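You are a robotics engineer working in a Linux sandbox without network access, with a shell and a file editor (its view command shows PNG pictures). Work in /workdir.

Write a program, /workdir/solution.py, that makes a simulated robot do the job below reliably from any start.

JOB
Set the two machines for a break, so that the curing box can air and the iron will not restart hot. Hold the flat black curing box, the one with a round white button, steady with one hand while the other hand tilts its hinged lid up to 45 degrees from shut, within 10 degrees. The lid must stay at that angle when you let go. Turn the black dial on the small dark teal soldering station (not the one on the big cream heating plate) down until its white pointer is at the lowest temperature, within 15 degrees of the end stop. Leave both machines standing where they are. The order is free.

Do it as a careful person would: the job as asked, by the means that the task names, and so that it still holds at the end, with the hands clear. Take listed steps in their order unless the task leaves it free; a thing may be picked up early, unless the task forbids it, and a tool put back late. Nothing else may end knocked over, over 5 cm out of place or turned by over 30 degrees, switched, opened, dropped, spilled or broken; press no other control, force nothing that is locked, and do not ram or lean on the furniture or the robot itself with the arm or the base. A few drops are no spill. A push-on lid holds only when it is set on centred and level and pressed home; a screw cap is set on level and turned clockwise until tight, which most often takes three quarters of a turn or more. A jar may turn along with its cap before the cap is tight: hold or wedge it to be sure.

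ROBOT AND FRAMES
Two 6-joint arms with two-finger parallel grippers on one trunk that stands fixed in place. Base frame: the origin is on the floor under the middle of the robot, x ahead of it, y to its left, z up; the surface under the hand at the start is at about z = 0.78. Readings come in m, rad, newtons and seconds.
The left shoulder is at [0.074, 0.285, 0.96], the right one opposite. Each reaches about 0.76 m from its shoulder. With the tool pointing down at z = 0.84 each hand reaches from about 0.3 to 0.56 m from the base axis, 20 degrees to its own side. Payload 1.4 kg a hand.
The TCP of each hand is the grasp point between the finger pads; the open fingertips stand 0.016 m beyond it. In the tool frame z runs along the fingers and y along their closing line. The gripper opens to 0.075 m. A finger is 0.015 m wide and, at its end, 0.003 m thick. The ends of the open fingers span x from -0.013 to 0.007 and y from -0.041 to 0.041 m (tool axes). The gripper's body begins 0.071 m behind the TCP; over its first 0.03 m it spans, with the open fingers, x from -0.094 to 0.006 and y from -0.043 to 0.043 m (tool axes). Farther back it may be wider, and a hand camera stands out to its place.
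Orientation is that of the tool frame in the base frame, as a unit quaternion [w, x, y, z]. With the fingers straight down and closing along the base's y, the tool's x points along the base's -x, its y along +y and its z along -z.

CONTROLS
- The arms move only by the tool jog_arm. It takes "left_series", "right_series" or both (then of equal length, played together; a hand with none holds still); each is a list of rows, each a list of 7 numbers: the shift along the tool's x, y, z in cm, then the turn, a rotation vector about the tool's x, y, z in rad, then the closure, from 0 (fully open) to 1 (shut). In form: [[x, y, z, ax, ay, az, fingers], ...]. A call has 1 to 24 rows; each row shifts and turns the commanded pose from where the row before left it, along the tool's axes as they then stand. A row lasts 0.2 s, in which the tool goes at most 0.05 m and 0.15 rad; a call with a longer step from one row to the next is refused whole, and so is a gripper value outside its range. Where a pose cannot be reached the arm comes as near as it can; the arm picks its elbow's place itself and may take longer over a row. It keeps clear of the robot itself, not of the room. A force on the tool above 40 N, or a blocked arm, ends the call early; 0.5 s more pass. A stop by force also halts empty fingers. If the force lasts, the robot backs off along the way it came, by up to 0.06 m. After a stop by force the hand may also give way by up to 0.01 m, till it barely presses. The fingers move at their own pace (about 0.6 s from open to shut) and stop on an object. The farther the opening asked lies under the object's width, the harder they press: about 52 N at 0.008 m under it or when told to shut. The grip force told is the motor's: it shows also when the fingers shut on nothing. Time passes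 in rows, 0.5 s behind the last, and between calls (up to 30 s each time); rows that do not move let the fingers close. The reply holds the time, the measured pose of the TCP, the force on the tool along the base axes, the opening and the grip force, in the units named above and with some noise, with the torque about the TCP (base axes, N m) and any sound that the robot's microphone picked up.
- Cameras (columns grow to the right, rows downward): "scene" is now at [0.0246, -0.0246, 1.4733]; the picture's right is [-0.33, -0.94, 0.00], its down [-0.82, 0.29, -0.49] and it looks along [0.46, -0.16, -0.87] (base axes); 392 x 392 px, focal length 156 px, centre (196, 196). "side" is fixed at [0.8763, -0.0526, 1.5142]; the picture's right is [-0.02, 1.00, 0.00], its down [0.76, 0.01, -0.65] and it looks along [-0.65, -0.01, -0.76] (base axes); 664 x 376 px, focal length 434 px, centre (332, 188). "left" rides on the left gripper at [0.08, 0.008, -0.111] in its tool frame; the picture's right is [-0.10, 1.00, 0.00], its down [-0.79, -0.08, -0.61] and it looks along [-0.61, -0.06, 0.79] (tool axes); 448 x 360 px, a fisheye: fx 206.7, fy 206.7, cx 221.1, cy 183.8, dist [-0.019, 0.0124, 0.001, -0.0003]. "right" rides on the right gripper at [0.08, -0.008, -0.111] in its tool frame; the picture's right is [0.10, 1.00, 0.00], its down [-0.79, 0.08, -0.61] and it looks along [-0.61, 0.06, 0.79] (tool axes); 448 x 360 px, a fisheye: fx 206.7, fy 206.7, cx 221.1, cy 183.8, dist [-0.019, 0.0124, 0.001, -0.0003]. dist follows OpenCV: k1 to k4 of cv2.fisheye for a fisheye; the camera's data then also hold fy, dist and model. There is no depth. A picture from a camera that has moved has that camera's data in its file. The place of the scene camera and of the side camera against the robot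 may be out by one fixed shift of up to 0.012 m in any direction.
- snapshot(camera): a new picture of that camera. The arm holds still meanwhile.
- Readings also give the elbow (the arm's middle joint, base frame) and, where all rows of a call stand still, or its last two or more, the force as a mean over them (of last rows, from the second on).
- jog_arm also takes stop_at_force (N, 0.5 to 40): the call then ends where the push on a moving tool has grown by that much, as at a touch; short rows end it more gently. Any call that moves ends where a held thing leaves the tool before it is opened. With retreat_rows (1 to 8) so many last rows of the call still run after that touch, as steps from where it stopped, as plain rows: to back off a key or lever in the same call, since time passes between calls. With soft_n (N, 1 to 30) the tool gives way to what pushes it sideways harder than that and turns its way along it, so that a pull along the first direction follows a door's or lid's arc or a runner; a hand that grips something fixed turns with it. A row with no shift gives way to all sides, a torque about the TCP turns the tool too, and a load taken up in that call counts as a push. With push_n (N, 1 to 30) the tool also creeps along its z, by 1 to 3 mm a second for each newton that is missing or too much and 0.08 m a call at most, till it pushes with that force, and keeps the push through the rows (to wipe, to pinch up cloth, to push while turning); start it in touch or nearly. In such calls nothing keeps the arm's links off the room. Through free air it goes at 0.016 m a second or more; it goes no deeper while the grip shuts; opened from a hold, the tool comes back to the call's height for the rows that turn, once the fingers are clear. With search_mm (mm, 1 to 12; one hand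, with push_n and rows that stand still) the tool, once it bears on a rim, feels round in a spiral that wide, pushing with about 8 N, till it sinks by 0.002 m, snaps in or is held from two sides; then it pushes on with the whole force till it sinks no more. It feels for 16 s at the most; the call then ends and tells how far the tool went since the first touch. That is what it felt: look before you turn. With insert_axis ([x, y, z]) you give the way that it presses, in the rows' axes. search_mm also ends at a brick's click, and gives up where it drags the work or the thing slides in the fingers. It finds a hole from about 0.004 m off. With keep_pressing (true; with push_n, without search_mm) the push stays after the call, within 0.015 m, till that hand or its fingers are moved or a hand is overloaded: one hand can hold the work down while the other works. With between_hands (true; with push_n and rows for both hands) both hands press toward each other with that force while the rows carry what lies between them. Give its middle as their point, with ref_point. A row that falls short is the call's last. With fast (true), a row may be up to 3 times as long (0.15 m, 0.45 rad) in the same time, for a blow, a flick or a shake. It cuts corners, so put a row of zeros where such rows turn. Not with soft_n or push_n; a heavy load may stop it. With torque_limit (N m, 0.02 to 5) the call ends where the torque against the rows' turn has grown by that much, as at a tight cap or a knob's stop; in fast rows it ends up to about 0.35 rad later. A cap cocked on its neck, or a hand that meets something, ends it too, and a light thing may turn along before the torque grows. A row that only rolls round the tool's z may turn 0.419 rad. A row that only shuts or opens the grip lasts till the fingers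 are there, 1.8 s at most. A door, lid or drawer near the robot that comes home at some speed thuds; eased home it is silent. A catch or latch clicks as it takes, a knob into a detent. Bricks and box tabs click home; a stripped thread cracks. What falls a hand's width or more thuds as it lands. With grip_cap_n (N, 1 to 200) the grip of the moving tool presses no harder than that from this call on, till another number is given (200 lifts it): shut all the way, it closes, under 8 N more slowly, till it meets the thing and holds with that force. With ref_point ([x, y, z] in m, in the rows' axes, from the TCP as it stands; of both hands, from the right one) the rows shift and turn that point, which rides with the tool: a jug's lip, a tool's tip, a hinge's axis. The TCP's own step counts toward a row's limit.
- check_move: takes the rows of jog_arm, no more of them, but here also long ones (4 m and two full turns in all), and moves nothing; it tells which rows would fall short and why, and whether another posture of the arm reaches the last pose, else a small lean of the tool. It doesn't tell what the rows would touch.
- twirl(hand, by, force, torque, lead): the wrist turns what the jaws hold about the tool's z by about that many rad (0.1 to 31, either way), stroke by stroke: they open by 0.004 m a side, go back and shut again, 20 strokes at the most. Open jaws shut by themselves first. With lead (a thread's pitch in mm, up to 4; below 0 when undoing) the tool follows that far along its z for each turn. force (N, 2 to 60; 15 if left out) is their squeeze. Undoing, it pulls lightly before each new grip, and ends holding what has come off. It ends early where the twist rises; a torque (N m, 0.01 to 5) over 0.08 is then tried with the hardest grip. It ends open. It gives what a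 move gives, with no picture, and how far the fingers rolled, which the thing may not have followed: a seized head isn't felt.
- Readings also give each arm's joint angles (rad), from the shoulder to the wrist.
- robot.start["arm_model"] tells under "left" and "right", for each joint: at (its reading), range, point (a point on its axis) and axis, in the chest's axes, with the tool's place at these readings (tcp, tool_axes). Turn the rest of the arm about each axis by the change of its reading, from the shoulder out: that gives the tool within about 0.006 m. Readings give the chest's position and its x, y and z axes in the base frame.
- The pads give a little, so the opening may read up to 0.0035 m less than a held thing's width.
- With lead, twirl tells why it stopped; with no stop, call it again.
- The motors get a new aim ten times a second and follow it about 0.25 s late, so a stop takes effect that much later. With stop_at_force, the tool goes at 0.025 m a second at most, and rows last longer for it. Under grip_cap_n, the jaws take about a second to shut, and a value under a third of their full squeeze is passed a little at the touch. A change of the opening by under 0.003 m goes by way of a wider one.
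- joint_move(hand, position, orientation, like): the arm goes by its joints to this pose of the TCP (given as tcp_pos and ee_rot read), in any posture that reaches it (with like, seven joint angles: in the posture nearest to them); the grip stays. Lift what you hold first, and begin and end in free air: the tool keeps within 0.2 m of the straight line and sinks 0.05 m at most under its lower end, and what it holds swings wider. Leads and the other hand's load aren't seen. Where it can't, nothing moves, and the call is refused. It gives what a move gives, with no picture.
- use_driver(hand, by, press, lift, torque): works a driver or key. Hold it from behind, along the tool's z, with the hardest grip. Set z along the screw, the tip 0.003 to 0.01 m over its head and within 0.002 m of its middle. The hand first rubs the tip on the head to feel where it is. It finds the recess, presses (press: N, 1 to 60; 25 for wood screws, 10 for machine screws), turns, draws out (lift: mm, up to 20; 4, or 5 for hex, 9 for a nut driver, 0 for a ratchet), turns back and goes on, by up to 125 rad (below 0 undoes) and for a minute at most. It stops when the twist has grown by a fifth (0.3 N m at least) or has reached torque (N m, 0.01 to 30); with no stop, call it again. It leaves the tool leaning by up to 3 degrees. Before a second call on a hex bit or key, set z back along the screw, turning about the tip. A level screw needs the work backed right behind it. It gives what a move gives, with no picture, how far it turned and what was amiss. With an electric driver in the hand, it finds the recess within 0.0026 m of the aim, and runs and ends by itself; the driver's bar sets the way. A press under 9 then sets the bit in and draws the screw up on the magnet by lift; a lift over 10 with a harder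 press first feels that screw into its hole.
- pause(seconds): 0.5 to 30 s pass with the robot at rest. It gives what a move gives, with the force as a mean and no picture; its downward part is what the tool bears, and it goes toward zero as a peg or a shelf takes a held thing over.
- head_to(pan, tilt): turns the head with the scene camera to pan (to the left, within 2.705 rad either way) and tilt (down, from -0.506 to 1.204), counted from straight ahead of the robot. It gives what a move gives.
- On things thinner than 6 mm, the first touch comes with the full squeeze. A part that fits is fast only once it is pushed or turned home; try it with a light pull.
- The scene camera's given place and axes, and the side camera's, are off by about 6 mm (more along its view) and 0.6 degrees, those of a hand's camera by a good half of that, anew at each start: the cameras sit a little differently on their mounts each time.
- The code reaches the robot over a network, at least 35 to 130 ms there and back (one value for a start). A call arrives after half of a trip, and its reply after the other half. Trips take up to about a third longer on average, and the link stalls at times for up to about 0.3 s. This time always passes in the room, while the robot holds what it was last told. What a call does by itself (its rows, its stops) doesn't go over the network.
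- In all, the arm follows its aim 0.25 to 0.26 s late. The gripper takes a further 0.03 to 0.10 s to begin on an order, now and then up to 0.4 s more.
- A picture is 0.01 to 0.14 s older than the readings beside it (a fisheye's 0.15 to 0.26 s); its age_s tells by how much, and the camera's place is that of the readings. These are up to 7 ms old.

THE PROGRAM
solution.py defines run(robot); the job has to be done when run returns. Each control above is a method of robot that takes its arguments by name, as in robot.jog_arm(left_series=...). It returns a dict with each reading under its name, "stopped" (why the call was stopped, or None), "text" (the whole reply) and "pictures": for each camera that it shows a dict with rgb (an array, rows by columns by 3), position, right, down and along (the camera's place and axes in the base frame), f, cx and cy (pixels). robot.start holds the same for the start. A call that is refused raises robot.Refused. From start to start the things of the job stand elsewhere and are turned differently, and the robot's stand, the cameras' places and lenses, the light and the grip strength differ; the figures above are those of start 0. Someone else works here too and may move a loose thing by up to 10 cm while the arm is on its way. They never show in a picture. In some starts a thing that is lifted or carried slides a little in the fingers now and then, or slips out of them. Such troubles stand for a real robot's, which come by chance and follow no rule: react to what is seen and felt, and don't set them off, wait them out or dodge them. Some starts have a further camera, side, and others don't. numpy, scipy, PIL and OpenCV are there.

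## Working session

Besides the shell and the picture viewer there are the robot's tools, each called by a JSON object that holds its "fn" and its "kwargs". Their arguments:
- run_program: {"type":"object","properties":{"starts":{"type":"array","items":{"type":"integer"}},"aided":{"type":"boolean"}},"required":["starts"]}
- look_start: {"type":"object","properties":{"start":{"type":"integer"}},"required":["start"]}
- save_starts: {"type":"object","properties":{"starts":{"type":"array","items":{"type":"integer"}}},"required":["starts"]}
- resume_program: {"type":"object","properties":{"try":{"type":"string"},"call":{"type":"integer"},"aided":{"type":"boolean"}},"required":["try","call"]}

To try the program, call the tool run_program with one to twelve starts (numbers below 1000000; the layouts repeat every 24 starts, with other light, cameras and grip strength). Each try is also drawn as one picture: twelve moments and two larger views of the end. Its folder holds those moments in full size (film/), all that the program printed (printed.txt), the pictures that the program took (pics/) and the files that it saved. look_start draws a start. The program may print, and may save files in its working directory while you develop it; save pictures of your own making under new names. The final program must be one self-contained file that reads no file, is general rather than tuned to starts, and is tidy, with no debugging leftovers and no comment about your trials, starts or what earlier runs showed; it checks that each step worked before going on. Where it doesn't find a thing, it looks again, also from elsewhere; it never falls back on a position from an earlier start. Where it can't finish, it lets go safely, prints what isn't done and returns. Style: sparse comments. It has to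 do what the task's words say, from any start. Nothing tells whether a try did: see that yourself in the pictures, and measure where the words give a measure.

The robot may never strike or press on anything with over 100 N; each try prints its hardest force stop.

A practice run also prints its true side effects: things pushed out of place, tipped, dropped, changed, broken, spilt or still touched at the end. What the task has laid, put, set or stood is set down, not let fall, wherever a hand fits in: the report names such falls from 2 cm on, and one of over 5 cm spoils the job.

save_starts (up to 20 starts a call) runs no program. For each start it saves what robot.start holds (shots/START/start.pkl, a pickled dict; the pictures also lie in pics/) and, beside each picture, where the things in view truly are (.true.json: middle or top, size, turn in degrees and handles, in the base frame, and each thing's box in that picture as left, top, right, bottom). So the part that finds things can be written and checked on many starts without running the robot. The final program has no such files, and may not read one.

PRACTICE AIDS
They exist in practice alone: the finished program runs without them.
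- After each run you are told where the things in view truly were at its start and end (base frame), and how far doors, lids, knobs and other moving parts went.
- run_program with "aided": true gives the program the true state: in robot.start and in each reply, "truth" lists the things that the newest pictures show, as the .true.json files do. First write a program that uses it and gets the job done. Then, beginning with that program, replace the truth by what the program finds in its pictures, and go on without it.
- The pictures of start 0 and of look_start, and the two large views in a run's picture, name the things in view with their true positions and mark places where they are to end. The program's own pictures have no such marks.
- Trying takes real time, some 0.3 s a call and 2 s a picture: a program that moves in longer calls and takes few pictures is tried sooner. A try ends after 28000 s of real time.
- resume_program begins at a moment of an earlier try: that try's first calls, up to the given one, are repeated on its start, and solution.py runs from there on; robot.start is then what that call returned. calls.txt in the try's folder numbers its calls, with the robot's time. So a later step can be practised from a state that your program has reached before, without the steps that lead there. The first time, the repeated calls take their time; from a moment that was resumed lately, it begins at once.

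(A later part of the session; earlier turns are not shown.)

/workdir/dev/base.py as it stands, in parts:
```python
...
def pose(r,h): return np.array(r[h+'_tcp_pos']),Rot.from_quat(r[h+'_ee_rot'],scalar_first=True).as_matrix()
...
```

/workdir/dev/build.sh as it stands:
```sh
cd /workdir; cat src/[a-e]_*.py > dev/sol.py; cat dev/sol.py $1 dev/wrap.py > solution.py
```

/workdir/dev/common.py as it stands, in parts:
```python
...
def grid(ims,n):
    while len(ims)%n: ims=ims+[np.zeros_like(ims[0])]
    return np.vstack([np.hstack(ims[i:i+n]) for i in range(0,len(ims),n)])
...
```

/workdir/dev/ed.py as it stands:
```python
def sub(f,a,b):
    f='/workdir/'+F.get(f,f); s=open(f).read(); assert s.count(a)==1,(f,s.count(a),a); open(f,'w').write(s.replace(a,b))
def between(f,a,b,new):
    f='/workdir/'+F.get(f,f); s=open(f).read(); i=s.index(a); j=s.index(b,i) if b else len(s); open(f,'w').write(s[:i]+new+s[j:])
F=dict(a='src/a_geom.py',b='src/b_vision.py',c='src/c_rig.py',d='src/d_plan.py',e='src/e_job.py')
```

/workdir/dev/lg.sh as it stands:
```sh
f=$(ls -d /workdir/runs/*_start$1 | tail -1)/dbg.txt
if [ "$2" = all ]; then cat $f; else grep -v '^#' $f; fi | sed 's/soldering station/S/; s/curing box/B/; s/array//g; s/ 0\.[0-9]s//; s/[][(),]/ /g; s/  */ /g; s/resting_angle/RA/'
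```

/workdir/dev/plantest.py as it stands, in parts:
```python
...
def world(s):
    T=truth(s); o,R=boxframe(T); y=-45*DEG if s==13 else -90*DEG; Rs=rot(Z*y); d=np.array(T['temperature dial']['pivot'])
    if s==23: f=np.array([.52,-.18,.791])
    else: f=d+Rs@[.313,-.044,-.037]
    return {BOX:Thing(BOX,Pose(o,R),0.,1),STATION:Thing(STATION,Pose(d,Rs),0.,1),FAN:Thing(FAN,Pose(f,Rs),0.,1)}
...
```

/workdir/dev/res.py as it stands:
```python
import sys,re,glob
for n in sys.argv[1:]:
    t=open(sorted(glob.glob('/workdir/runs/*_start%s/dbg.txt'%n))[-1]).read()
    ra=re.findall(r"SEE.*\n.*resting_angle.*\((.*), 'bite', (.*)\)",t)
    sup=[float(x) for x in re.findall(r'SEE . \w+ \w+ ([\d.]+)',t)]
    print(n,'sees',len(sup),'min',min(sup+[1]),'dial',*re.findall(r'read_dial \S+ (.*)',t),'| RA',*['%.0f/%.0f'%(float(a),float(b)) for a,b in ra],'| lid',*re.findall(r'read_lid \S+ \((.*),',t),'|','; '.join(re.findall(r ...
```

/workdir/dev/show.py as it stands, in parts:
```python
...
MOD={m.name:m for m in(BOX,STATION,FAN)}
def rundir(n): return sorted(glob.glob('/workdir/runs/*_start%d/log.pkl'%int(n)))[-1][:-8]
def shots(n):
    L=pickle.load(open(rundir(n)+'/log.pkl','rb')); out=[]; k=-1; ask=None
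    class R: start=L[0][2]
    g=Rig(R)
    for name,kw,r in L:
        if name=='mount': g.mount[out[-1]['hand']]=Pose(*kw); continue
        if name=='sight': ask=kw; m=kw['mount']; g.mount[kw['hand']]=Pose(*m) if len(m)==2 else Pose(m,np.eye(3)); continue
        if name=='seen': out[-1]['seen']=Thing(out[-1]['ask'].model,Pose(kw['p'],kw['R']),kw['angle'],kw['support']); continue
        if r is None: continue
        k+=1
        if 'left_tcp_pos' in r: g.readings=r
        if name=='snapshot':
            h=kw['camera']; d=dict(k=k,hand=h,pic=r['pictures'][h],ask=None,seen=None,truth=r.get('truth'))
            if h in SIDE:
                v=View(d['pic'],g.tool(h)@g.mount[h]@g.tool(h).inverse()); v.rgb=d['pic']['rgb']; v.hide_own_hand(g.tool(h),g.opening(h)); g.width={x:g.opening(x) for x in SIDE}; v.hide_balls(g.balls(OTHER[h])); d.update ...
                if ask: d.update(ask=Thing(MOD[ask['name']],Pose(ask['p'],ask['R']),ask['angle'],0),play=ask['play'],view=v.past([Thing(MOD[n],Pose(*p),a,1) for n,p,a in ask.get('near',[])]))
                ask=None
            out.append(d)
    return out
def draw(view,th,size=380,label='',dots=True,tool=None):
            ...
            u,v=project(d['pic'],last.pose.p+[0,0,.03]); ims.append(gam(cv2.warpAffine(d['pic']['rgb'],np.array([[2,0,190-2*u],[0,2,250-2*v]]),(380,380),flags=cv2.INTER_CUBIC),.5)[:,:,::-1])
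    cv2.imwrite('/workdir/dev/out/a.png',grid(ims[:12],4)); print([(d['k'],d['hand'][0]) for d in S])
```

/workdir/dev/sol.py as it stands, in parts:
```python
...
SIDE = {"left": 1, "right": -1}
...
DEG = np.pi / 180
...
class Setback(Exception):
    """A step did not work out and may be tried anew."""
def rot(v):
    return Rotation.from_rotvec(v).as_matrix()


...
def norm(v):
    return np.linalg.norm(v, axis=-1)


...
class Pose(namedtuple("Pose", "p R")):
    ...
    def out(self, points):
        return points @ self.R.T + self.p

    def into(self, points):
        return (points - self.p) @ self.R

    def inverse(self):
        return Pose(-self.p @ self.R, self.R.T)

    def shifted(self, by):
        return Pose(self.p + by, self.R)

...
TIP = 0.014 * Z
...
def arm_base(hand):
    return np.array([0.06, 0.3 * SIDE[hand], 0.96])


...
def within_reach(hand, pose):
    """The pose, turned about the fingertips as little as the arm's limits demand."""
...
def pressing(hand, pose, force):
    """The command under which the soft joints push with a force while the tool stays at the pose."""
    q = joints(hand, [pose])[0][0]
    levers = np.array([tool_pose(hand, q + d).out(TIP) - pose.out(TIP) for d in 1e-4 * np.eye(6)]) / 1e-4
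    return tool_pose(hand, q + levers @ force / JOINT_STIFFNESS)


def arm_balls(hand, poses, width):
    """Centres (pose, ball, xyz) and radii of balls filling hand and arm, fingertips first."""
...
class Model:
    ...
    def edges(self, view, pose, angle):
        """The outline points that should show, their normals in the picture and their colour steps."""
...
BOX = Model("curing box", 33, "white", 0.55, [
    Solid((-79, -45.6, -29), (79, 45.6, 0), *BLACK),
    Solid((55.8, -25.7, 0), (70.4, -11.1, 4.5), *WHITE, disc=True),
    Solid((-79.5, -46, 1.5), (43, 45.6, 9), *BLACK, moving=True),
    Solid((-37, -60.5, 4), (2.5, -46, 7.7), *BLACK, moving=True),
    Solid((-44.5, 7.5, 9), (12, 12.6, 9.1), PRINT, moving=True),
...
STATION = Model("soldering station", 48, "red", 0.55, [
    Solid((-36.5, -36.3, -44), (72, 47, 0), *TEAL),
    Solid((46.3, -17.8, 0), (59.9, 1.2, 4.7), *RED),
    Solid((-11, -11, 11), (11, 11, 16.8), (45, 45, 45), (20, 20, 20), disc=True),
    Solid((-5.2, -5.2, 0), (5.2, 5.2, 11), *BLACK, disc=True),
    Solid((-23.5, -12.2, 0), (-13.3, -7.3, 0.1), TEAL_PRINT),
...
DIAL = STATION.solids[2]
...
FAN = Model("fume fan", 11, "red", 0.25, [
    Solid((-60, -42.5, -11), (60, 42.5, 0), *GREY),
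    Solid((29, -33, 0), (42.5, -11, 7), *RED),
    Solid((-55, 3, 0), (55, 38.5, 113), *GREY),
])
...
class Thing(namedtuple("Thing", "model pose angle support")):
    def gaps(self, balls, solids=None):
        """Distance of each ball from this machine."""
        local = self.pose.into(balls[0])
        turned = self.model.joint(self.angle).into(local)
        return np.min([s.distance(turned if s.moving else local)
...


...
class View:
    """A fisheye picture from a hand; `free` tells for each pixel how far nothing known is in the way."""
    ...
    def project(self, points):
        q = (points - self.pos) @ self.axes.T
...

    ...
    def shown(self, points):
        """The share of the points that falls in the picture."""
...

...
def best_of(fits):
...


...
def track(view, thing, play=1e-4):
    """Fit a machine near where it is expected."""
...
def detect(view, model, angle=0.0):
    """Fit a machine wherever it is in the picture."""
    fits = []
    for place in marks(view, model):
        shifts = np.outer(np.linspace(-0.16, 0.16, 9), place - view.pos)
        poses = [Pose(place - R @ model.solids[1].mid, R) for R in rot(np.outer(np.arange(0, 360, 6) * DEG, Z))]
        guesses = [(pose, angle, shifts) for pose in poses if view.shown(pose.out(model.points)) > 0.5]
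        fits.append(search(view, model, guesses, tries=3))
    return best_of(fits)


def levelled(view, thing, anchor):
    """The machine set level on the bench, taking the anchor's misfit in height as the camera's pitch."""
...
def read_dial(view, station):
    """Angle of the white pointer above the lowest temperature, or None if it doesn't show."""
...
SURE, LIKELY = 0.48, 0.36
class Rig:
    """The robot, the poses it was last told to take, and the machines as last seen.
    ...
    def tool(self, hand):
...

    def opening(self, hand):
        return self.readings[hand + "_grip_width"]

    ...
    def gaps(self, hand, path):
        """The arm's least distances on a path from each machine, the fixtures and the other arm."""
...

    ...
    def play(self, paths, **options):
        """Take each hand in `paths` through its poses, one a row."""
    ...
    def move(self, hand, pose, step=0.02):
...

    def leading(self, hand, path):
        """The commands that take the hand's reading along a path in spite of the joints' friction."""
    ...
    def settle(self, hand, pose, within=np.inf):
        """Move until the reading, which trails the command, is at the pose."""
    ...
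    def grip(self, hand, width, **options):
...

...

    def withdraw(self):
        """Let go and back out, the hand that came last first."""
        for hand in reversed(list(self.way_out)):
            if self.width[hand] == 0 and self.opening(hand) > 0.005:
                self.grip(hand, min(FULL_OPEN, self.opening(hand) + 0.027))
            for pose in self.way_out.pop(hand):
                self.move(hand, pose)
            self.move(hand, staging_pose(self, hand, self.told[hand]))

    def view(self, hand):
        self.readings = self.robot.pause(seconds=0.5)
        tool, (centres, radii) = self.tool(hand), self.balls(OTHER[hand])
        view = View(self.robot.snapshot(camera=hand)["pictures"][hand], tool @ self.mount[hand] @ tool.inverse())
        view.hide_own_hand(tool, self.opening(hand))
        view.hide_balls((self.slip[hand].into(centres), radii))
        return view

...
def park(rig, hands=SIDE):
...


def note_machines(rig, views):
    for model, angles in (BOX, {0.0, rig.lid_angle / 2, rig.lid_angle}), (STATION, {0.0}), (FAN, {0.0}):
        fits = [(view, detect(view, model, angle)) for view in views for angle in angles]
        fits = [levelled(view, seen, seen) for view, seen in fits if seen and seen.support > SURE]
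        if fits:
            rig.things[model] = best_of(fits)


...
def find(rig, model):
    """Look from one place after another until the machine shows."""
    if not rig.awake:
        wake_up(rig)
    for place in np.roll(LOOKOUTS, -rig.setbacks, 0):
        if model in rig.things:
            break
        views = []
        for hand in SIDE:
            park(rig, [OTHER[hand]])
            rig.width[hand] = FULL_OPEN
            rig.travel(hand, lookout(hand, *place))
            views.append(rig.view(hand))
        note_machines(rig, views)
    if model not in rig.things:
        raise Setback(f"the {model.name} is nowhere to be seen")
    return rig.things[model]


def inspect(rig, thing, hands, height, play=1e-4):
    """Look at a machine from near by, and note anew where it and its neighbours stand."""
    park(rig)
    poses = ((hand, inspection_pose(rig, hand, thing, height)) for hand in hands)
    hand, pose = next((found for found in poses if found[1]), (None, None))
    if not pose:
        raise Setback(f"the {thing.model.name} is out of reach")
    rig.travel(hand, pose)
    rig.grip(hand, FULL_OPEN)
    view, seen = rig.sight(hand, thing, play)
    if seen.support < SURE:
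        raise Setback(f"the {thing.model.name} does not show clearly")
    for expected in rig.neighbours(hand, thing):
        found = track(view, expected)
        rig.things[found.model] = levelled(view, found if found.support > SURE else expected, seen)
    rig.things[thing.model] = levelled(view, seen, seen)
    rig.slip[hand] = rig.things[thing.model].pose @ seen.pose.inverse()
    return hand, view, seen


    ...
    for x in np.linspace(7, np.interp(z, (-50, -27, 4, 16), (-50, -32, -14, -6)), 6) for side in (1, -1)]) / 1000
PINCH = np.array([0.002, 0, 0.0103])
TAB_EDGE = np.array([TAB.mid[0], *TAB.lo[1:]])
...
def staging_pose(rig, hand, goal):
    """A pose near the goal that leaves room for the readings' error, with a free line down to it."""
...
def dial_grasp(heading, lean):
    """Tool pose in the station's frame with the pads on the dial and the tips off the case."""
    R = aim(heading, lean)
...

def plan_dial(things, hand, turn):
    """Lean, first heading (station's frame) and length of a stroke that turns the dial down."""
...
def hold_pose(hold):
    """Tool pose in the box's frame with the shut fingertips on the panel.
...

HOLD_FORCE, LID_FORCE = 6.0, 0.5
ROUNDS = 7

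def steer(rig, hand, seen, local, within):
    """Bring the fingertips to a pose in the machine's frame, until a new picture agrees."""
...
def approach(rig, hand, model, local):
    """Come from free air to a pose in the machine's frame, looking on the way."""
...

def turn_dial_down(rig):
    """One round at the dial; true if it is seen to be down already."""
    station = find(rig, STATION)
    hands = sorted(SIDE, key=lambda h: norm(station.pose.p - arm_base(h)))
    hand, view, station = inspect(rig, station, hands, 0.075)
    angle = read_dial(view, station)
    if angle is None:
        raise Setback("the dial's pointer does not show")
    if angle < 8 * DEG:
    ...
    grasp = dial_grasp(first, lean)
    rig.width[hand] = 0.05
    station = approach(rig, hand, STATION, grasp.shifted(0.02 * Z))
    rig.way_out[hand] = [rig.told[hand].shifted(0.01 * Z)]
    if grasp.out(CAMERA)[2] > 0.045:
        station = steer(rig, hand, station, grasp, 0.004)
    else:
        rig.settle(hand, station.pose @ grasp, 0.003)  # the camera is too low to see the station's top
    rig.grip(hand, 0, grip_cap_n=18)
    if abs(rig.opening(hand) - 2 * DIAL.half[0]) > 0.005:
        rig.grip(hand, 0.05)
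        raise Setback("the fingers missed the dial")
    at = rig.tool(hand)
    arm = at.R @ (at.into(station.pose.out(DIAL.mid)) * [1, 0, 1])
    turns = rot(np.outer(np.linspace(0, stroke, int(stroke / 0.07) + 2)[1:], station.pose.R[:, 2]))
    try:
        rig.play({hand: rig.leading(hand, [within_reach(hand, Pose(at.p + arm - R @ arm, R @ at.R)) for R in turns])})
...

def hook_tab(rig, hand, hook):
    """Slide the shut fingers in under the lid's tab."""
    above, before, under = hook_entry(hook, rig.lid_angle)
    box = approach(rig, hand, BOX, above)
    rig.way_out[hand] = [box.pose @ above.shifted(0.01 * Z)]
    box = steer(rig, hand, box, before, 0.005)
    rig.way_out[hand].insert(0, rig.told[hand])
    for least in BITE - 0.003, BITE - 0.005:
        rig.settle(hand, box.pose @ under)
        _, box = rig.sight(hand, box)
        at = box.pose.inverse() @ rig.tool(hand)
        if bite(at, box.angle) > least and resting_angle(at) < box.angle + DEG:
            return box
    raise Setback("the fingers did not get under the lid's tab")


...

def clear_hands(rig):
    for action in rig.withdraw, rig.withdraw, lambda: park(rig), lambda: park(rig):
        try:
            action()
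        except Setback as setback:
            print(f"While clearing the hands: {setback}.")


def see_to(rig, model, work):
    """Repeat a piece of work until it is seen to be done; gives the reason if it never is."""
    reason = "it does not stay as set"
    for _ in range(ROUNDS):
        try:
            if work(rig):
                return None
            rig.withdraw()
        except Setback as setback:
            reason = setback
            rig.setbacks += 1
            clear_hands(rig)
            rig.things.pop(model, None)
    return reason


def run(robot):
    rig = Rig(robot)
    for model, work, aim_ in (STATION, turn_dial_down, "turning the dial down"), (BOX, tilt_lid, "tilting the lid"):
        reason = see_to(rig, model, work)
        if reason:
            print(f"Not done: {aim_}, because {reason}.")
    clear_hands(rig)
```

{"fn": "resume_program", "kwargs": {"try": "021_start63", "call": 37}}

```text
start 63: the program ran to its end; ended at 49 s after 9 calls; force stops 0; side effects: none; picture: runs/023_start63/film.png
truly, at the start (base frame, m): UV curing box middle [0.363, -0.148, 0.795], turned -21.0 degrees; curing box lid middle [0.346, -0.143, 0.815], turned to -0.0 degrees (shut 0.0, open 100.0); temperature dial middle [0.564, 0.033, 0.839], turned to 70.0 degrees (shut 0.0, open 240.0); heating plate dial middle [0.305, -0.415, 0.836], turned to 0.0 degrees (shut 0.0, open 240.0); small black phone middle [0.311, -0.013, 0.784], turned -86.0 degrees; soldering iron middle [0.271, 0.103, 0.795], turned -101.0 degrees; wide rubber offcut middle [0.34, 0.046, 0.785], turned 0.0 degrees; flat file middle [0.362, 0.048, 0.789], turned -83.0 degrees; curing box button middle [0.415, -0.187, 0.811], slid to -0.0 (shut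 0.0, open 0.002); red precision screwdriver middle [0.398, 0.043, 0.793], turned -97.0 degrees; tin heat shield middle [0.342, 0.123, 0.788], turned -90.0 degrees; tweezers arm middle [0.361, 0.123, 0.793], turned to -0.0 degrees (shut 0.0, open 5.0); curved tweezers middle [0.363, 0.132, 0.792], turned -55.0 degrees; paper warranty label middle [0.414, -0.026, 0.783], its own corners [[0.395, -0.014, 0.784], [0.414, -0.049, 0.78], [0.432, -0.039, 0.781], [0.413, -0.004, 0.784]], 100% lying open; small lithium cell middle [0.391, 0.119, 0.79], turned -140.0 degrees; heating plate switch middle [0.307, -0.482, 0.827], turned to -12.0 degrees (shut -12.0, open 12.0)
truly, at the end (base frame, m): UV curing box middle [0.363, -0.148, 0.795], turned -21.0 degrees; curing box lid middle [0.346, -0.143, 0.815], turned to -0.0 degrees (shut 0.0, open 100.0); temperature dial middle [0.564, 0.033, 0.839], turned to 70.0 degrees (shut 0.0, open 240.0); soldering station middle [0.57, 0.015, 0.804], turned -90.0 degrees; soldering station switch middle [0.556, -0.018, 0.83], turned to -12.0 degrees (shut -12.0, open 12.0); right mat lid middle [0.445, 0.042, 0.788], turned to -0.0 degrees (shut 0.0, open 130.0); middle mat lid middle [0.448, 0.079, 0.788], turned to -0.0 degrees (shut 0.0, open 130.0); soldering station cord middle [0.624, -0.081, 0.799]; spare part pack middle [0.431, -0.005, 0.782], turned 0.0 degrees; soldering iron cord middle [0.448, -0.073, 0.785]; left mat lid middle [0.45, 0.115, 0.788], turned to -0.0 degrees (shut 0.0, open 130.0); paper warranty label middle [0.414, -0.026, 0.783], its own corners [[0.395, -0.014, 0.784], [0.414, -0.049, 0.78], [0.432, -0.039, 0.781], [0.413, -0.004, 0.784]], 100% lying open; amber tape wad middle [0.422, 0.079, 0.785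], turned -105.0 degrees; taped microphone middle [0.42, 0.066, 0.785], turned -90.0 degrees; SIM card holder middle [0.422, 0.093, 0.784], turned -102.0 degrees; small shield can middle [0.424, 0.105, 0.784], turned -119.0 degrees
truly, parts that move: curing box lid turns from 0 (shut) to 100 (open) degrees: -0 at the start, -0 to -0 on the way, -0 at the end; temperature dial turns from 0 (shut) to 240 (open) degrees: 70 at the start, 70 to 70 on the way, 70 at the end; heating plate dial turns from 0 (shut) to 240 (open) degrees: 0 at the start, 0 to 0 on the way, 0 at the end; curing box button slides from 0 (shut) to 2 (open) mm: -0 at the start, -0 to -0 on the way, -0 at the end; tweezers arm turns from 0 (shut) to 5 (open) degrees: -0 at the start, -0 to -0 on the way, -0 at the end; heating plate switch turns from -12 (shut) to 12 (open) degrees: -12 at the start, -12 to -12 on the way, -12 at the end; left mat lid turns from 0 (shut) to 130 (open) degrees: -0 at the start, -0 to -0 on the way, -0 at the end; fan rotor turns from 0 (shut) to 360 (open) degrees: -0 at the start, -0 to -0 on the way, -0 at the end
```

```bash
cd /workdir/dev && mkdir -p ../resumed && mv ../runs/022_start58 ../runs/023_start63 ../resumed/ && cat > sideview.py <<'E'
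from show import *
ims=[]
OUT=np.array([(-32,-27),(-15,-5),(-1,12.5),(7,13),(7,-13)])/1000
for n,k,dirn in (58,41,'022_start58'),(63,37,'023_start63'):
    d=[x for x in shots(n) if x['k']==k][0]; local=d['seen'].pose.inverse()@d['tool']
    L=pickle.load(open('/workdir/resumed/%s/log.pkl'%dirn,'rb'))
    for name,kw,r in L:
        if name=='snapshot' and kw['camera']=='right':
            v=View(r['pictures']['right']); rgb=r['pictures']['right']['rgb']
            t=best_of([track(v,d['seen']),detect(v,STATION)]); print(t.support, t.pose.into(v.pos))
            c=v.project(t.pose.out(DIAL.mid+.005*Z)); size=380; kk=4.5
            im=cv2.warpAffine(rgb,np.c_[np.eye(2)*kk,size/2-kk*c],(size,size),flags=cv2.INTER_CUBIC); im=np.clip(330*(im/255.)**.55,0,255).astype(np.uint8)[:,:,::-1].copy()
            for s in 1,-1:
                P=np.c_[OUT[:,0],np.full(5,s*.025),OUT[:,1]]; uv=(v.project((t.pose@local).out(P))-c)*kk+size/2
                cv2.polylines(im,[np.int32(uv.round())],False,(0,0,255),1)
            keep,_,_=STATION.edges(v,t.pose,0)
            for p in (v.project(t.pose.out(STATION.points[keep]))-c)*kk+size/2: cv2.circle(im,np.int32(p.round()),1,(0,255,0),-1)
            ims.append(im)
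cv2.imwrite('out/a.png',grid(ims,4))
E
python sideview.py
```

```text
0.55671008218411 [ 0.146 -0.169  0.102]
0.5503713916060277 [ 0.145 -0.168  0.118]
0.49416988052584376 [ 0.134 -0.179  0.094]
0.5107812627954074 [ 0.135 -0.182  0.113]
```

View /workdir/dev/out/a.png

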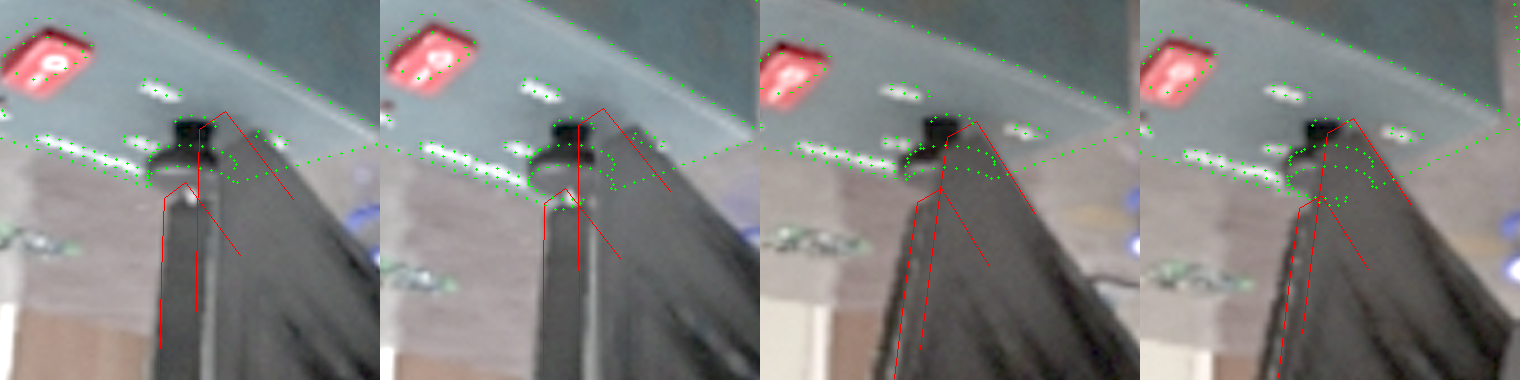

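```bash
cd /workdir/dev && cat > grips.py <<'E'
from show import *
for f in sorted(sum((glob.glob('/workdir/runs/%s*/log.pkl'%a) for a in sys.argv[1:]),[])):
    L=pickle.load(open(f,'rb'))
    class R: start=L[0][2]
    g=Rig(R); seen=None
    for name,kw,r in L:
        if name=='seen': seen=Pose(kw['p'],kw['R'])
        if not r or 'left_tcp_pos' not in r: continue
        if 'grip_cap_n' in kw:
            h='left' if 'left_series' in kw else 'right'
            a=g.tool(h); g.readings=r; b=g.tool(h); la,lb=seen.inverse()@a,seen.inverse()@b
            H=rot(Z*np.arctan2(la.R[1,2],la.R[0,2]))
            print(f.split('/')[3][1:].replace('_start','/'),'%2.0f'%(np.arccos(-la.R[2,2])/DEG),'tip %4.1f %4.1f %4.1f'%tuple(1000*la.out(TIP)@H),'mv %4.1f %4.1f %4.1f'%tuple(1000*(lb.out(TIP)-la.out(TIP))@H),'%.1f'%(1000*r[h+'_grip_width']),r[h+'_grip_force'],'STOP' if r['stopped'] else '')
        g.readings=r
E
python grips.py 013 014 020 021
```

```text
13/30 51 tip  5.5  0.9 11.8 mv  0.4 -1.9  0.1 23.2 15.7 
13/31 21 tip  1.6 -2.1  9.4 mv  0.8  1.6  3.3 23.5 15.7 
13/32 39 tip  5.6 -0.3  7.7 mv -0.3 -0.9 -3.6 23.6 15.2 
13/33 24 tip  4.2 -0.7  7.0 mv -0.1 -0.3 -3.2 23.8 16.0 
13/50 42 tip  3.4 -0.1 10.7 mv  0.2 -0.6  0.6 22.9 14.7 
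14/34 38 tip  6.3  1.4  9.1 mv -1.4 -2.2 -1.7 23.7 15.2 
14/36 45 tip  2.0 -2.4  7.3 mv  0.9  1.3 -0.4 23.4 15.3 
14/38 39 tip  3.4 -1.8  9.7 mv -0.0 -0.5 -1.0 23.4 16.7 
14/39 33 tip  4.9  1.1 10.5 mv -0.0 -1.4 -0.7 23.6 15.9 
14/74 40 tip  5.6  1.2 11.5 mv  0.1 -3.3 -1.1 23.3 15.9 
20/40 22 tip  4.2  2.1 10.3 mv -1.6 -2.0  0.1 23.3 16.0 
20/41 45 tip  3.8 -0.2 13.8 mv  0.1  0.4 -0.5 23.0 14.9 
20/42 24 tip  4.0  0.9 10.8 mv  0.2 -0.2  4.9 23.3 15.9 
20/43 39 tip  4.0  0.0 14.1 mv -1.2 -0.5 -2.5 23.6 14.8 
20/44 25 tip  6.1  0.9 10.0 mv  0.1 -2.0 -0.3 23.3 15.8 
20/46 42 tip  7.2  0.7 12.5 mv -0.4 -2.0 -0.0 22.9 14.5 
20/47 25 tip  2.8 -1.6  9.2 mv -1.3  0.1  1.3 23.2 16.3 
20/53 42 tip  4.0 -0.6 11.1 mv -0.2 -0.1 -0.6 23.5 15.0 
21/48 45 tip  3.7  0.2 12.3 mv -0.1 -1.0 -4.4 23.5 14.8 
21/49 45 tip  3.9 -1.5 13.2 mv -0.0  0.4 -1.0 23.2 15.1 
21/52 43 tip  6.9 -0.8 12.3 mv  0.2 -0.3  1.1 23.5 15.0 
21/54 48 tip  3.4 -0.6 13.5 mv  0.3 -2.6 -0.6 23.5 15.1 
21/55 22 tip  4.3 -0.4 11.3 mv -1.3 -0.6 -6.2 23.3 15.4 
21/56 39 tip  3.7  1.2 12.4 mv -7.3 -3.5  4.2 0.0 0.1 STOP
21/56 41 tip  3.0 -0.0 13.2 mv -4.0 -2.4  2.9 0.1 14.0 
21/56 45 tip  4.0 -0.6 10.8 mv -0.1 -0.6 -4.5 23.7 15.0 
21/57 24 tip  5.0  1.3 13.5 mv -1.2 -2.5 -3.7 23.5 15.0 
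21/58 41 tip  3.3 -0.1 11.1 mv -4.1 -0.6  4.0 0.0 23.6 
21/58 41 tip  6.3  1.5 13.3 mv -1.0 -1.6  0.8 22.8 14.7 
21/58 36 tip  4.9 -0.8 14.7 mv -1.6  0.8 -5.9 23.2 14.6 
21/58 40 tip  4.7  1.8 11.8 mv  0.2 -1.2 -0.6 23.7 14.8 
21/60 45 tip  4.7 -0.6 11.5 mv -1.0 -2.3 -2.9 23.1 15.2 
21/62 42 tip  6.2 -0.9 11.4 mv -0.5 -0.4 -1.9 23.3 15.1 
21/63 33 tip  4.7  1.7 12.2 mv  0.0  0.5  6.7 0.3 0.0 
21/63 37 tip  5.1 -0.6 13.9 mv -3.3  0.3  6.1 0.1 0.0 STOP
21/63 33 tip  5.6 -0.0 11.1 mv -1.1 -1.3 -0.6 23.4 15.6 
21/65 49 tip  6.0 -0.1 14.3 mv -0.6  0.1 -7.4 23.5 15.2 
```

```bash
cd /workdir/dev && bash lg.sh 63 all | grep -B7 -A3 "has been moved" | cut -c1-160; echo; bash lg.sh 63 all | grep -A4 "held thing" | cut -c1-140; echo == 60;  bash lg.sh 60 all | grep -B3 "not show" | cut -c1-160;  bash lg.sh 60 all | awk '/plan_lid/{p=1} p{print} /SETBACK/{if(p)exit}' | grep -v "RA\|staging" | cut -c1-130 | tail -24; python - <<'E'
from show import *
L=pickle.load(open(rundir(60)+'/log.pkl','rb')); k=-1
for name,kw,r in L:
    if r is None: continue
    k+=1
    if name=='jog_arm' and 84<k<125: print(k,list(kw)[0][0],r['right_tcp_pos'],r['right_contact_force'])
E
```

```text
 #120 SEE l S 0.75 0.568 0.028 0.831 d 1.7 -0.1 3.2 -0.2 -2.6 0.2 ang 0.0 tcp 1.8 5.9 64.3 
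 inspect 'curi' 0.42 -0.267 107 0.52 'fume' 0.514 -0.289 -91 0.75 'sold' 0.567 0.028 -91 0.75 
 read_dial -3.0
#122 t=146.9 l n=11 0.357 0.255 1.03 err 4.1 0.3 -0.3 0.3 -0.3 0.2 F -0.1 -1.3 -0.5 w 0.075 
#124 t=148.6 r n=4 0.42 -0.267 0.953 err 2. 0.2 2.8 -0.1 -0.4 -0.1 F -8.6 0.0 -2.7 w 0.075 
#125 t=149.3 r n=1 0.42 -0.267 0.953 err 2.4 0.1 3.3 -0. -0.5 -0.1 F -5.4 0.2 -0.8 w 0.075 
 detect 2.0s 'B' 0.364 -0.149 0.805 -18 0.77 
SETBACK the B has been moved
#129 t=156.0 r n=4 0.357 -0.255 1.03 err 2.4 -1.3 0.6 0.2 0.2 0.3 F 0.1 -0.3 -0.9 w 0.075 
#131 t=158.3 l n=8 0.311 0.015 1.03 err -2.5 -0. 0.8 -0.3 -0.3 0.1 F -2.1 4.3 -3.7 w 0.075 
#135 t=161.9 l n=8 0.357 0.255 1.03 err 0.6 -0.8 -3.9 0.3 0.5 -0.2 F 3.2 -0.6 4.5 w 0.075 

SETBACK a move ended early stopped in row 1 left hand : the held thing left the tool; the commanded pose is now the measured one 
#76 t=91.0 l n=1 0.561 0.038 0.865 err 0. 0. 0. 0. 0. 0. F 1.5 0.1 0.6 w 0.0001 stopped in row 1 left hand : the held thing left the tool; t
SETBACK a move ended early stopped in row 1 left hand : the held thing left the tool; the commanded pose is now the measured one 
#77 t=91.7 l n=2 0.561 0.039 0.867 err 0. 0. 0. 0. 0. 0. F 1.0 -0.3 0.7 w 0.0001 stopped in row 1 left hand : the held thing left the tool; 
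#79 t=94.7 l n=11 0.357 0.255 1.03 err 2.7 -2.4 -1.7 0. -0.2 -0.8 F 1.8 -1.0 1.7 w 0.0001 
#81 t=96.3 l n=4 0.488 0.257 1.03 err -2. -0.8 0.6 -0. -0.3 -0.3 F -8.5 0.4 -4.2 w 0.0746 
#85 t=99.0 l n=4 0.357 0.255 1.03 err 3.8 -0.5 0.2 0. 0. 0.2 F 6.1 -1.2 3.9 w 0.0746 
#87 t=100.6 r n=4 0.488 -0.257 1.03 err -1.8 2.7 5. 0.1 -0.6 0.4 F -8.5 -0.1 -5.2 w 0.075 
== 60
 #27 SEE l S 0.78 0.613 0.034 0.824 d -4.1 -18.7 -3.9 -0.4 1.8 -0.4 ang 0.0 tcp -27. -11.7 72.1 
 inspect 1.2s 'curi' 0.557 -0.134 -91 0.67 'sold' 0.614 0.033 -88 0.78 'fume' 0.584 -0.284 -85 0.53 
 read_dial None
SETBACK the dial's pointer does not show
 plan_lid 12.8s 'right' 2.436 0.534 0.489 0.065 0.01 1.33 0.929 1.41 0.004 
#74 t=111.0 l n=1 0.508 -0.044 0.953 err 1.3 0.1 0.9 -0.2 -0.2 0.2 F 7.7 -4.3 3.1 w 0.0 
#75 t=112.2 r n=1 0.357 -0.255 1.03 err 1.7 1.6 0.1 -0.1 -0.2 0.1 F 1.3 1.0 1.0 w 0.0 
#77 t=115.3 l n=11 0.357 0.255 1.03 err 2.3 -2.3 0.9 -0. -0.7 -0.7 F 3.8 -0.3 2.3 w 0.0 
#79 t=118.2 r n=8 0.553 -0.196 0.886 err -2.9 -0.7 2.2 -0.5 -0.1 -0.2 F -11.9 0.5 -2.2 w 0.0 
 #81 SEE r B 0.68 0.548 -0.122 0.807 d 2. 4.7 -6.1 -0.6 0.3 -2.5 ang 0.0 tcp 68.4 12.5 69.4 
#82 t=121.2 r n=5 0.549 -0.189 0.848 err 1.4 -0.9 7.1 0.4 -0.7 0.2 F -0.1 -1.1 2.1 w 0.0 
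 #84 SEE r B 0.67 0.547 -0.119 0.808 d -0.6 3.4 0.7 0. -0.2 0. ang -0.0 tcp 65.4 12.1 34.2 
#85 t=123.6 r n=2 0.55 -0.186 0.833 err 1.6 -1.4 10.4 0.4 -0.4 -0.1 F -4.0 -2.1 2.9 w 0.0 
 #87 SEE r B 0.65 0.547 -0.119 0.808 d -0.3 0.1 0.3 0. -0. 0. ang -0.0 tcp 63.5 13.5 22.6 
#88 t=126.1 r n=2 0.549 -0.186 0.819 err 10.4 -0.8 24.1 0.6 -3. -0.2 F 2.6 -0.4 5.3 w 0.0 
#89 t=128.2 r n=8 0.529 -0.193 0.79 err 27.6 5.5 50.5 2.2 -7.4 0.1 F -4.1 -1.1 14.8 w 0.0 
SETBACK the holding fingers slid off the B
85 r [0.5517, -0.1878, 0.8432] [-4.0, -2.1, 2.9]
88 r [0.5595, -0.1865, 0.8431] [2.6, -0.4, 5.3]
89 r [0.5562, -0.1877, 0.8404] [-4.1, -1.1, 14.8]
90 r [0.5581, -0.1865, 0.8424] [-10.0, -1.3, 5.1]
91 r [0.5487, -0.1867, 0.8534] [-3.1, -1.2, -1.0]
92 r [0.5476, -0.1874, 0.8703] [7.8, 0.7, -1.2]
94 r [0.359, -0.2523, 1.0312] [-0.4, -1.9, -1.1]
96 l [0.3588, -0.2522, 1.0311] [2.4, -0.6, 1.3]
100 l [0.3588, -0.2521, 1.0311] [1.8, -0.2, 1.7]
102 r [0.4858, -0.2535, 1.0322] [-7.5, 0.9, -5.5]
106 r [0.3603, -0.2567, 1.0306] [-1.8, -0.6, -0.7]
108 l [0.3595, -0.2567, 1.0304] [1.4, -0.8, 0.1]
109 l [0.3594, -0.2567, 1.0304] [0.2, -0.6, 0.0]
112 l [0.3591, -0.2562, 1.0301] [0.3, -0.1, -0.1]
113 r [0.3588, -0.2562, 1.0291] [2.5, 0.2, 1.8]
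115 l [0.3587, -0.2561, 1.029] [2.6, 0.6, 1.5]
117 r [0.5302, -0.1909, 0.8902] [1.1, 0.8, 2.3]
120 r [0.5461, -0.1921, 0.8527] [-2.2, -0.5, 2.7]
123 r [0.5453, -0.19, 0.8385] [0.7, -0.2, 2.0]
```

```bash
cd /workdir/dev && bash lg.sh 60 | grep "inspect\|fume\|plan_lid" | cut -c1-150; python - <<'E'
from show import *
from plantest import world
W=world(12); print({m.name:(t.pose.p,round(t.pose.yaw/DEG)) for m,t in W.items()})
S={d['k']:d for d in shots(60)}
d=S[87]; local=d['seen'].pose.inverse()@d['tool']; true=W[BOX].pose@local
c,r=arm_balls('right',[true],0); g=W[FAN].gaps((c,r))[0]; print('true gaps to fan',g.min(),g.argmin(),len(r),true.into(c[0,g.argmin()]))
L=pickle.load(open(rundir(60)+'/log.pkl','rb'))
for name,kw,r_ in L:
    if name=='plan':
        T={MOD[n]:Thing(MOD[n],Pose(*p),0,1) for n,p in kw['things'].items()}; h=hold_pose(kw['plan'][1])
        print('fan in box frame: believed',T[BOX].pose.into(T[FAN].pose.p),'true',W[BOX].pose.into(W[FAN].pose.p),'gap believed',T[FAN].gaps(arm_balls('right',[T[BOX].pose@h],0)).min(),'true',W[FAN].gaps(arm_balls('right',[W[BOX].pose@h],0)).min())
ims=[draw(S[27]['view'],S[27]['seen'],label='60/27'),draw(S[87]['view'],None,label='60/87')]
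for d in shots(63):
    if not d['ask'] and 'view' in d and 80<d['k']<100:
        t=detect(d['view'],BOX)
        if t and norm(t.pose.p[:2]-[.363,-.148])>.05: ims.append(draw(d['view'],t,label='63/%d'%d['k']))
cv2.imwrite('out/a.png',grid(ims,len(ims)))
E
```

```text
 detect 'fume fan' 0.605 -0.288 0.766 -87 0.59 
 detect 'fume fan' 0.582 -0.287 0.784 -90 0.75 
 inspect 1.2s 'curi' 0.557 -0.134 -91 0.67 'sold' 0.614 0.033 -88 0.78 'fume' 0.584 -0.284 -85 0.53 
 detect 'fume fan' 0.594 -0.294 0.77 -87 0.57 
 detect 'fume fan' 0.352 0.531 0.787 -33 0.34 
 inspect 1.0s 'curi' 0.551 -0.133 -90 0.7 'fume' 0.598 -0.34 -81 0.48 'sold' 0.612 0.032 -88 0.75 
 inspect 'curi' 0.551 -0.134 -90 0.69 'fume' 0.602 -0.338 -75 0.51 'sold' 0.611 0.03 -85 0.78 
 inspect 1.2s 'curi' 0.546 -0.127 -91 0.67 'fume' 0.593 -0.331 -76 0.51 'sold' 0.605 0.037 -84 0.84 
 plan_lid 12.8s 'right' 2.436 0.534 0.489 0.065 0.01 1.33 0.929 1.41 0.004 
 detect 'fume fan' 0.594 -0.274 0.786 -85 0.59 
 detect 'fume fan' 0.576 -0.286 0.784 -92 0.68 
 inspect 1.1s 'fume' 0.588 -0.28 -88 0.72 'sold' 0.603 0.041 -84 0.64 'curi' 0.552 -0.12 -91 0.75 
 plan_lid 12.6s 'right' 2.588 0.84 -0.731 0.066 0.01 1.293 0.908 -1.571 -0.009 
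 inspect 1.3s 'fume' 0.588 -0.281 -87 0.71 'sold' 0.602 0.04 -85 0.63 'curi' 0.552 -0.121 -91 0.74 
{'curing box': (array([ 0.544, -0.123,  0.814]), -93), 'soldering station': (array([0.614, 0.034, 0.828]), -90), 'fume fan': (array([ 0.57 , -0.279,  0.791]), -90)}
true gaps to fan 0.0005748101953901349 15 43 [-0.035 -0.011 -0.057]
fan in box frame: believed [ 0.204  0.051 -0.022] true [ 0.154  0.035 -0.023] gap believed 0.029635777569260002 true -0.00021870692880131097
fan in box frame: believed [ 0.16   0.039 -0.022] true [ 0.154  0.035 -0.023] gap believed 0.02857420793756585 true 0.024821513394937003
```

View /workdir/dev/out/a.png

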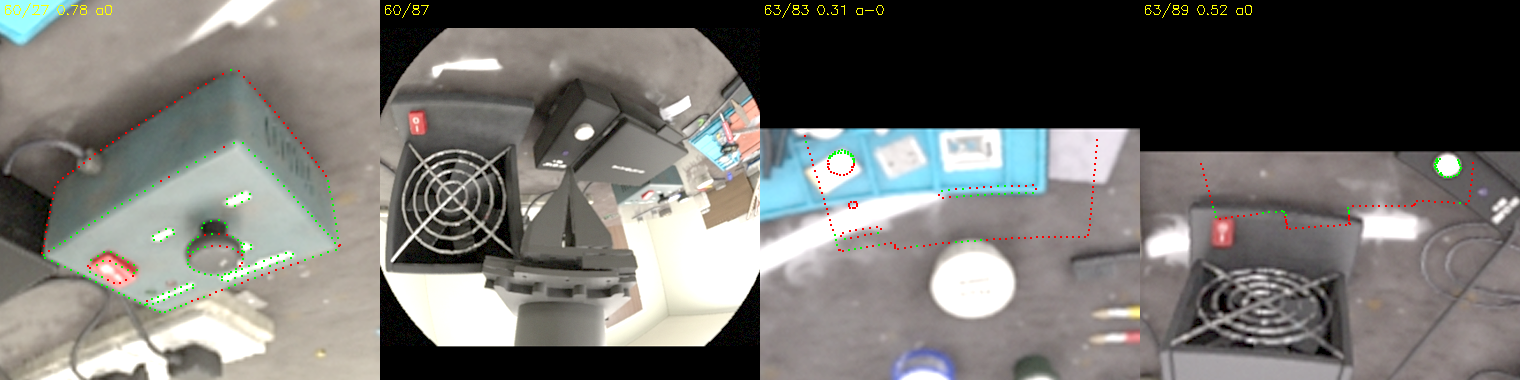

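```bash
cd /workdir/dev && python res.py 36 | cut -c1-60; python - <<'E'
from ed import *
sub('d','PINCH = np.array([0.002, 0, 0.0103])','PINCH = np.array([0.001, 0, 0.0075])')
sub('b','''tries=3))
    return best_of(fits)''','''tries=3))
    return best_of(found for found in fits if found and view.shown(found.pose.out(model.points)) > 0.5)''')
between('c','    def withdraw','    def view','''    def withdraw(self):
        """Back out, the hand that came last first."""
        for hand, poses in reversed(list(self.way_out.items())):
            while poses:
                self.move(hand, poses.pop(0))
            del self.way_out[hand]
            self.move(hand, staging_pose(self, hand, self.told[hand]))

''')
sub('c','''        if fits:
            rig.things[model] = best_of(fits)
''','''        if model in rig.things:
            fits.append(rig.things[model]._replace(support=rig.things[model].support - 0.08))
        if fits:
            rig.things[model] = best_of(fits)
''')
sub('c','''def note_machines(rig, views):
''','''def note_machines(rig, views):
    """Note the machines that show, unless they showed much more clearly before."""
''')
sub('c','''        rig.things[found.model] = levelled(view, found if found.support > SURE else expected, seen)
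''','''        credible = found.support > SURE + 3 * norm(found.pose.p - expected.pose.p)
        rig.things[found.model] = levelled(view, found if credible else expected, seen)
''')
between('e','def turn_dial_down','def hook_tab','''def twist(rig, hand, station, stroke):
    """Shut the fingers lightly on the dial, turn it about its own axis and let go."""
    turns = rot(np.outer(np.linspace(0, stroke, int(stroke / 0.07) + 2)[1:], station.pose.R[:, 2]))
    try:
        rig.grip(hand, 0, grip_cap_n=DIAL_FORCE)
        if abs(rig.opening(hand) - 2 * DIAL.half[0]) > 0.005:
            raise Setback("the fingers missed the dial")
        at = rig.tool(hand)
        arm = at.R @ (at.into(station.pose.out(DIAL.mid)) * [1, 0, 1])
        rig.play({hand: rig.leading(hand, [within_reach(hand, Pose(at.p + arm - R @ arm, R @ at.R)) for R in turns])})
    finally:
        rig.way_out[hand] = [rig.tool(hand).shifted(0.04 * Z)]
        rig.grip(hand, AROUND_DIAL)


def turn_dial_down(rig):
    """One round at the dial; true if it is seen to be down already."""
    station = find(rig, STATION)
    hands = sorted(SIDE, key=lambda h: norm(station.pose.p - arm_base(h)))
    hand, view, station = inspect(rig, station, hands, 0.075)
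    angle = read_dial(view, station)
    if angle is None:
        raise Setback("the dial's pointer does not show")
    if angle < 8.5 * DEG:
        return True
    lean, first, stroke = plan_dial(rig.things, hand, angle - 3 * DEG)  # turning past the stop would drag the station
    grasp = dial_grasp(first, lean)
    rig.width[hand] = AROUND_DIAL
    station = approach(rig, hand, STATION, grasp.shifted(0.023 * Z))
    rig.way_out[hand] = [rig.told[hand].shifted(0.01 * Z)]
    if lean < 44 * DEG:
        station = steer(rig, hand, station, grasp, np.array([0.004, 0.004, 0.003]))
    else:
        rig.settle(hand, station.pose @ grasp, 0.003)  # the camera is too low to see the station's top
    twist(rig, hand, station, stroke)
    return False


def press_panel(rig, hand, hold):
    """Pin the box down with the shut fingertips, well off its button."""
    def check(within):
        if norm(box.pose.into(rig.tool(hand).out(TIP)) - at.out(TIP)) > within:
            raise Setback("the holding fingers are not on the curing box")

    at = hold_pose(hold)
    box = approach(rig, hand, BOX, at.shifted(0.03 * Z))
    box = steer(rig, hand, box, at.shifted(0.014 * Z), np.array([0.003, 0.003, 0.008]))
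    rig.settle(hand, box.pose @ at.shifted(0.003 * Z))
    check(0.016)
    touching = within_reach(hand, rig.told[hand].shifted(-0.003 * Z))
    rig.way_out[hand] = [touching, touching.shifted(0.04 * Z)]
    rig.play({hand: [pressing(hand, touching, -force * Z) for force in np.linspace(0, HOLD_FORCE, 8)]})
    check(0.014)


''')
sub('e','''HOLD_FORCE, LID_FORCE = 6.0, 0.5
ROUNDS = 7''','''DIAL_FORCE, HOLD_FORCE, LID_FORCE = 18, 6.0, 0.5
AROUND_DIAL = 0.05
ROUNDS = 8''')
between('e','def clear_hands','def see_to','''def clear_hands(rig):
    """Back out and park, going on after a move that fails; gives the reason if the hands never get there."""
    for _ in range(6):
        try:
            rig.withdraw()
            park(rig)
            return None
        except Setback as setback:
            reason = setback
    return reason


''')
between('e','def run(robot)',None,'''def run(robot):
    rig = Rig(robot)
    reasons = {
        "turning the dial down": see_to(rig, STATION, turn_dial_down),
        "tilting the lid": see_to(rig, BOX, tilt_lid),
        "clearing the hands": clear_hands(rig),
    }
    for step, reason in reasons.items():
        if reason:
            print(f"Not done: {step}, because {reason}.")
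''')
E
bash build.sh; cd /workdir/dev; python -c "import sol"; python - <<'E'
from show import *
# residuals around the hold, and what the holder bears
for n in 65,48,49,52,54,55,56,57,58,62,63,40,41,42,43,44,46,53:
    L=pickle.load(open(rundir(n)+'/log.pkl','rb'))
    class R: start=L[0][2]
    g=Rig(R); plan=None; prev=None
    for name,kw,r in L:
        if name=='seen': seen=Pose(kw['p'],kw['R'])
        if name=='plan': plan=kw['plan']
        if name!='jog_arm': continue
        g.readings=r
        if plan and plan[0]+'_series' in kw:
            h=plan[0]; e=1000*(seen.into(g.tool(h).out(TIP))-hold_pose(plan[1]).out(TIP)); F=r[h+'_contact_force'][2]
            if len(kw[h+'_series'])==8 and norm(e)<25: print(n,prev[0].round(),e.round(),prev[1],F,end=' | '); plan=None
            prev=e,F
E
```

```text
36 sees 0 min 1 dial | RA | lid | 
65 [ 1. -1.  2.] [ 2. -1. -1.] 2.2 8.3 | 48 [-1. -0.  3.] [-1. -1. -2.] 1.6 6.8 | 49 [-1.  1.  2.] [ 1.  1. -2.] 1.5 8.3 | 52 [ 1. -2.  7.] [-1.  1. -3.] 1.7 5.2 | 54 [1. 1. 5.] [ 4.  1. -3.] 2.6 7.7 | 55 [-2.  1.  4.] [-1.  0. -1.] 2.2 6.4 | 56 [-0. -1.  3.] [ 1.  2. -1.] 1.6 7.1 | 57 [-1. -0.  4.] [0. 1. 0.] 1.7 8.2 | 58 [-1. -1.  2.] [ 0. -1.  1.] 2.1 8.6 | 62 [ 0. -0.  7.] [-1.  1.  0.] 0.2 6.1 | 63 [ 1. -1.  3.] [-1. -1.  1.] -0.4 3.5 | 40 [0. 1. 4.] [ 1. -0. -1.] 2.6 6.5 | 41 [-1. -1.  4.] [ 1. -1. -1.] 2.2 7.8 | 42 [ 2. -2. 10.] [ 1. -1.  3.] 1.9 7.4 | 43 [-0. -0.  3.] [ 1. -0. -0.] 1.5 7.4 | 44 [-1. -1.  4.] [ 0. -1. -1.] 2.3 8.1 | 46 [-0.  1.  3.] [ 0.  1. -1.] 2.0 6.0 | 53 [-0. -0.  3.] [ 2.  0. -1.] 2.6 7.3 | 
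```

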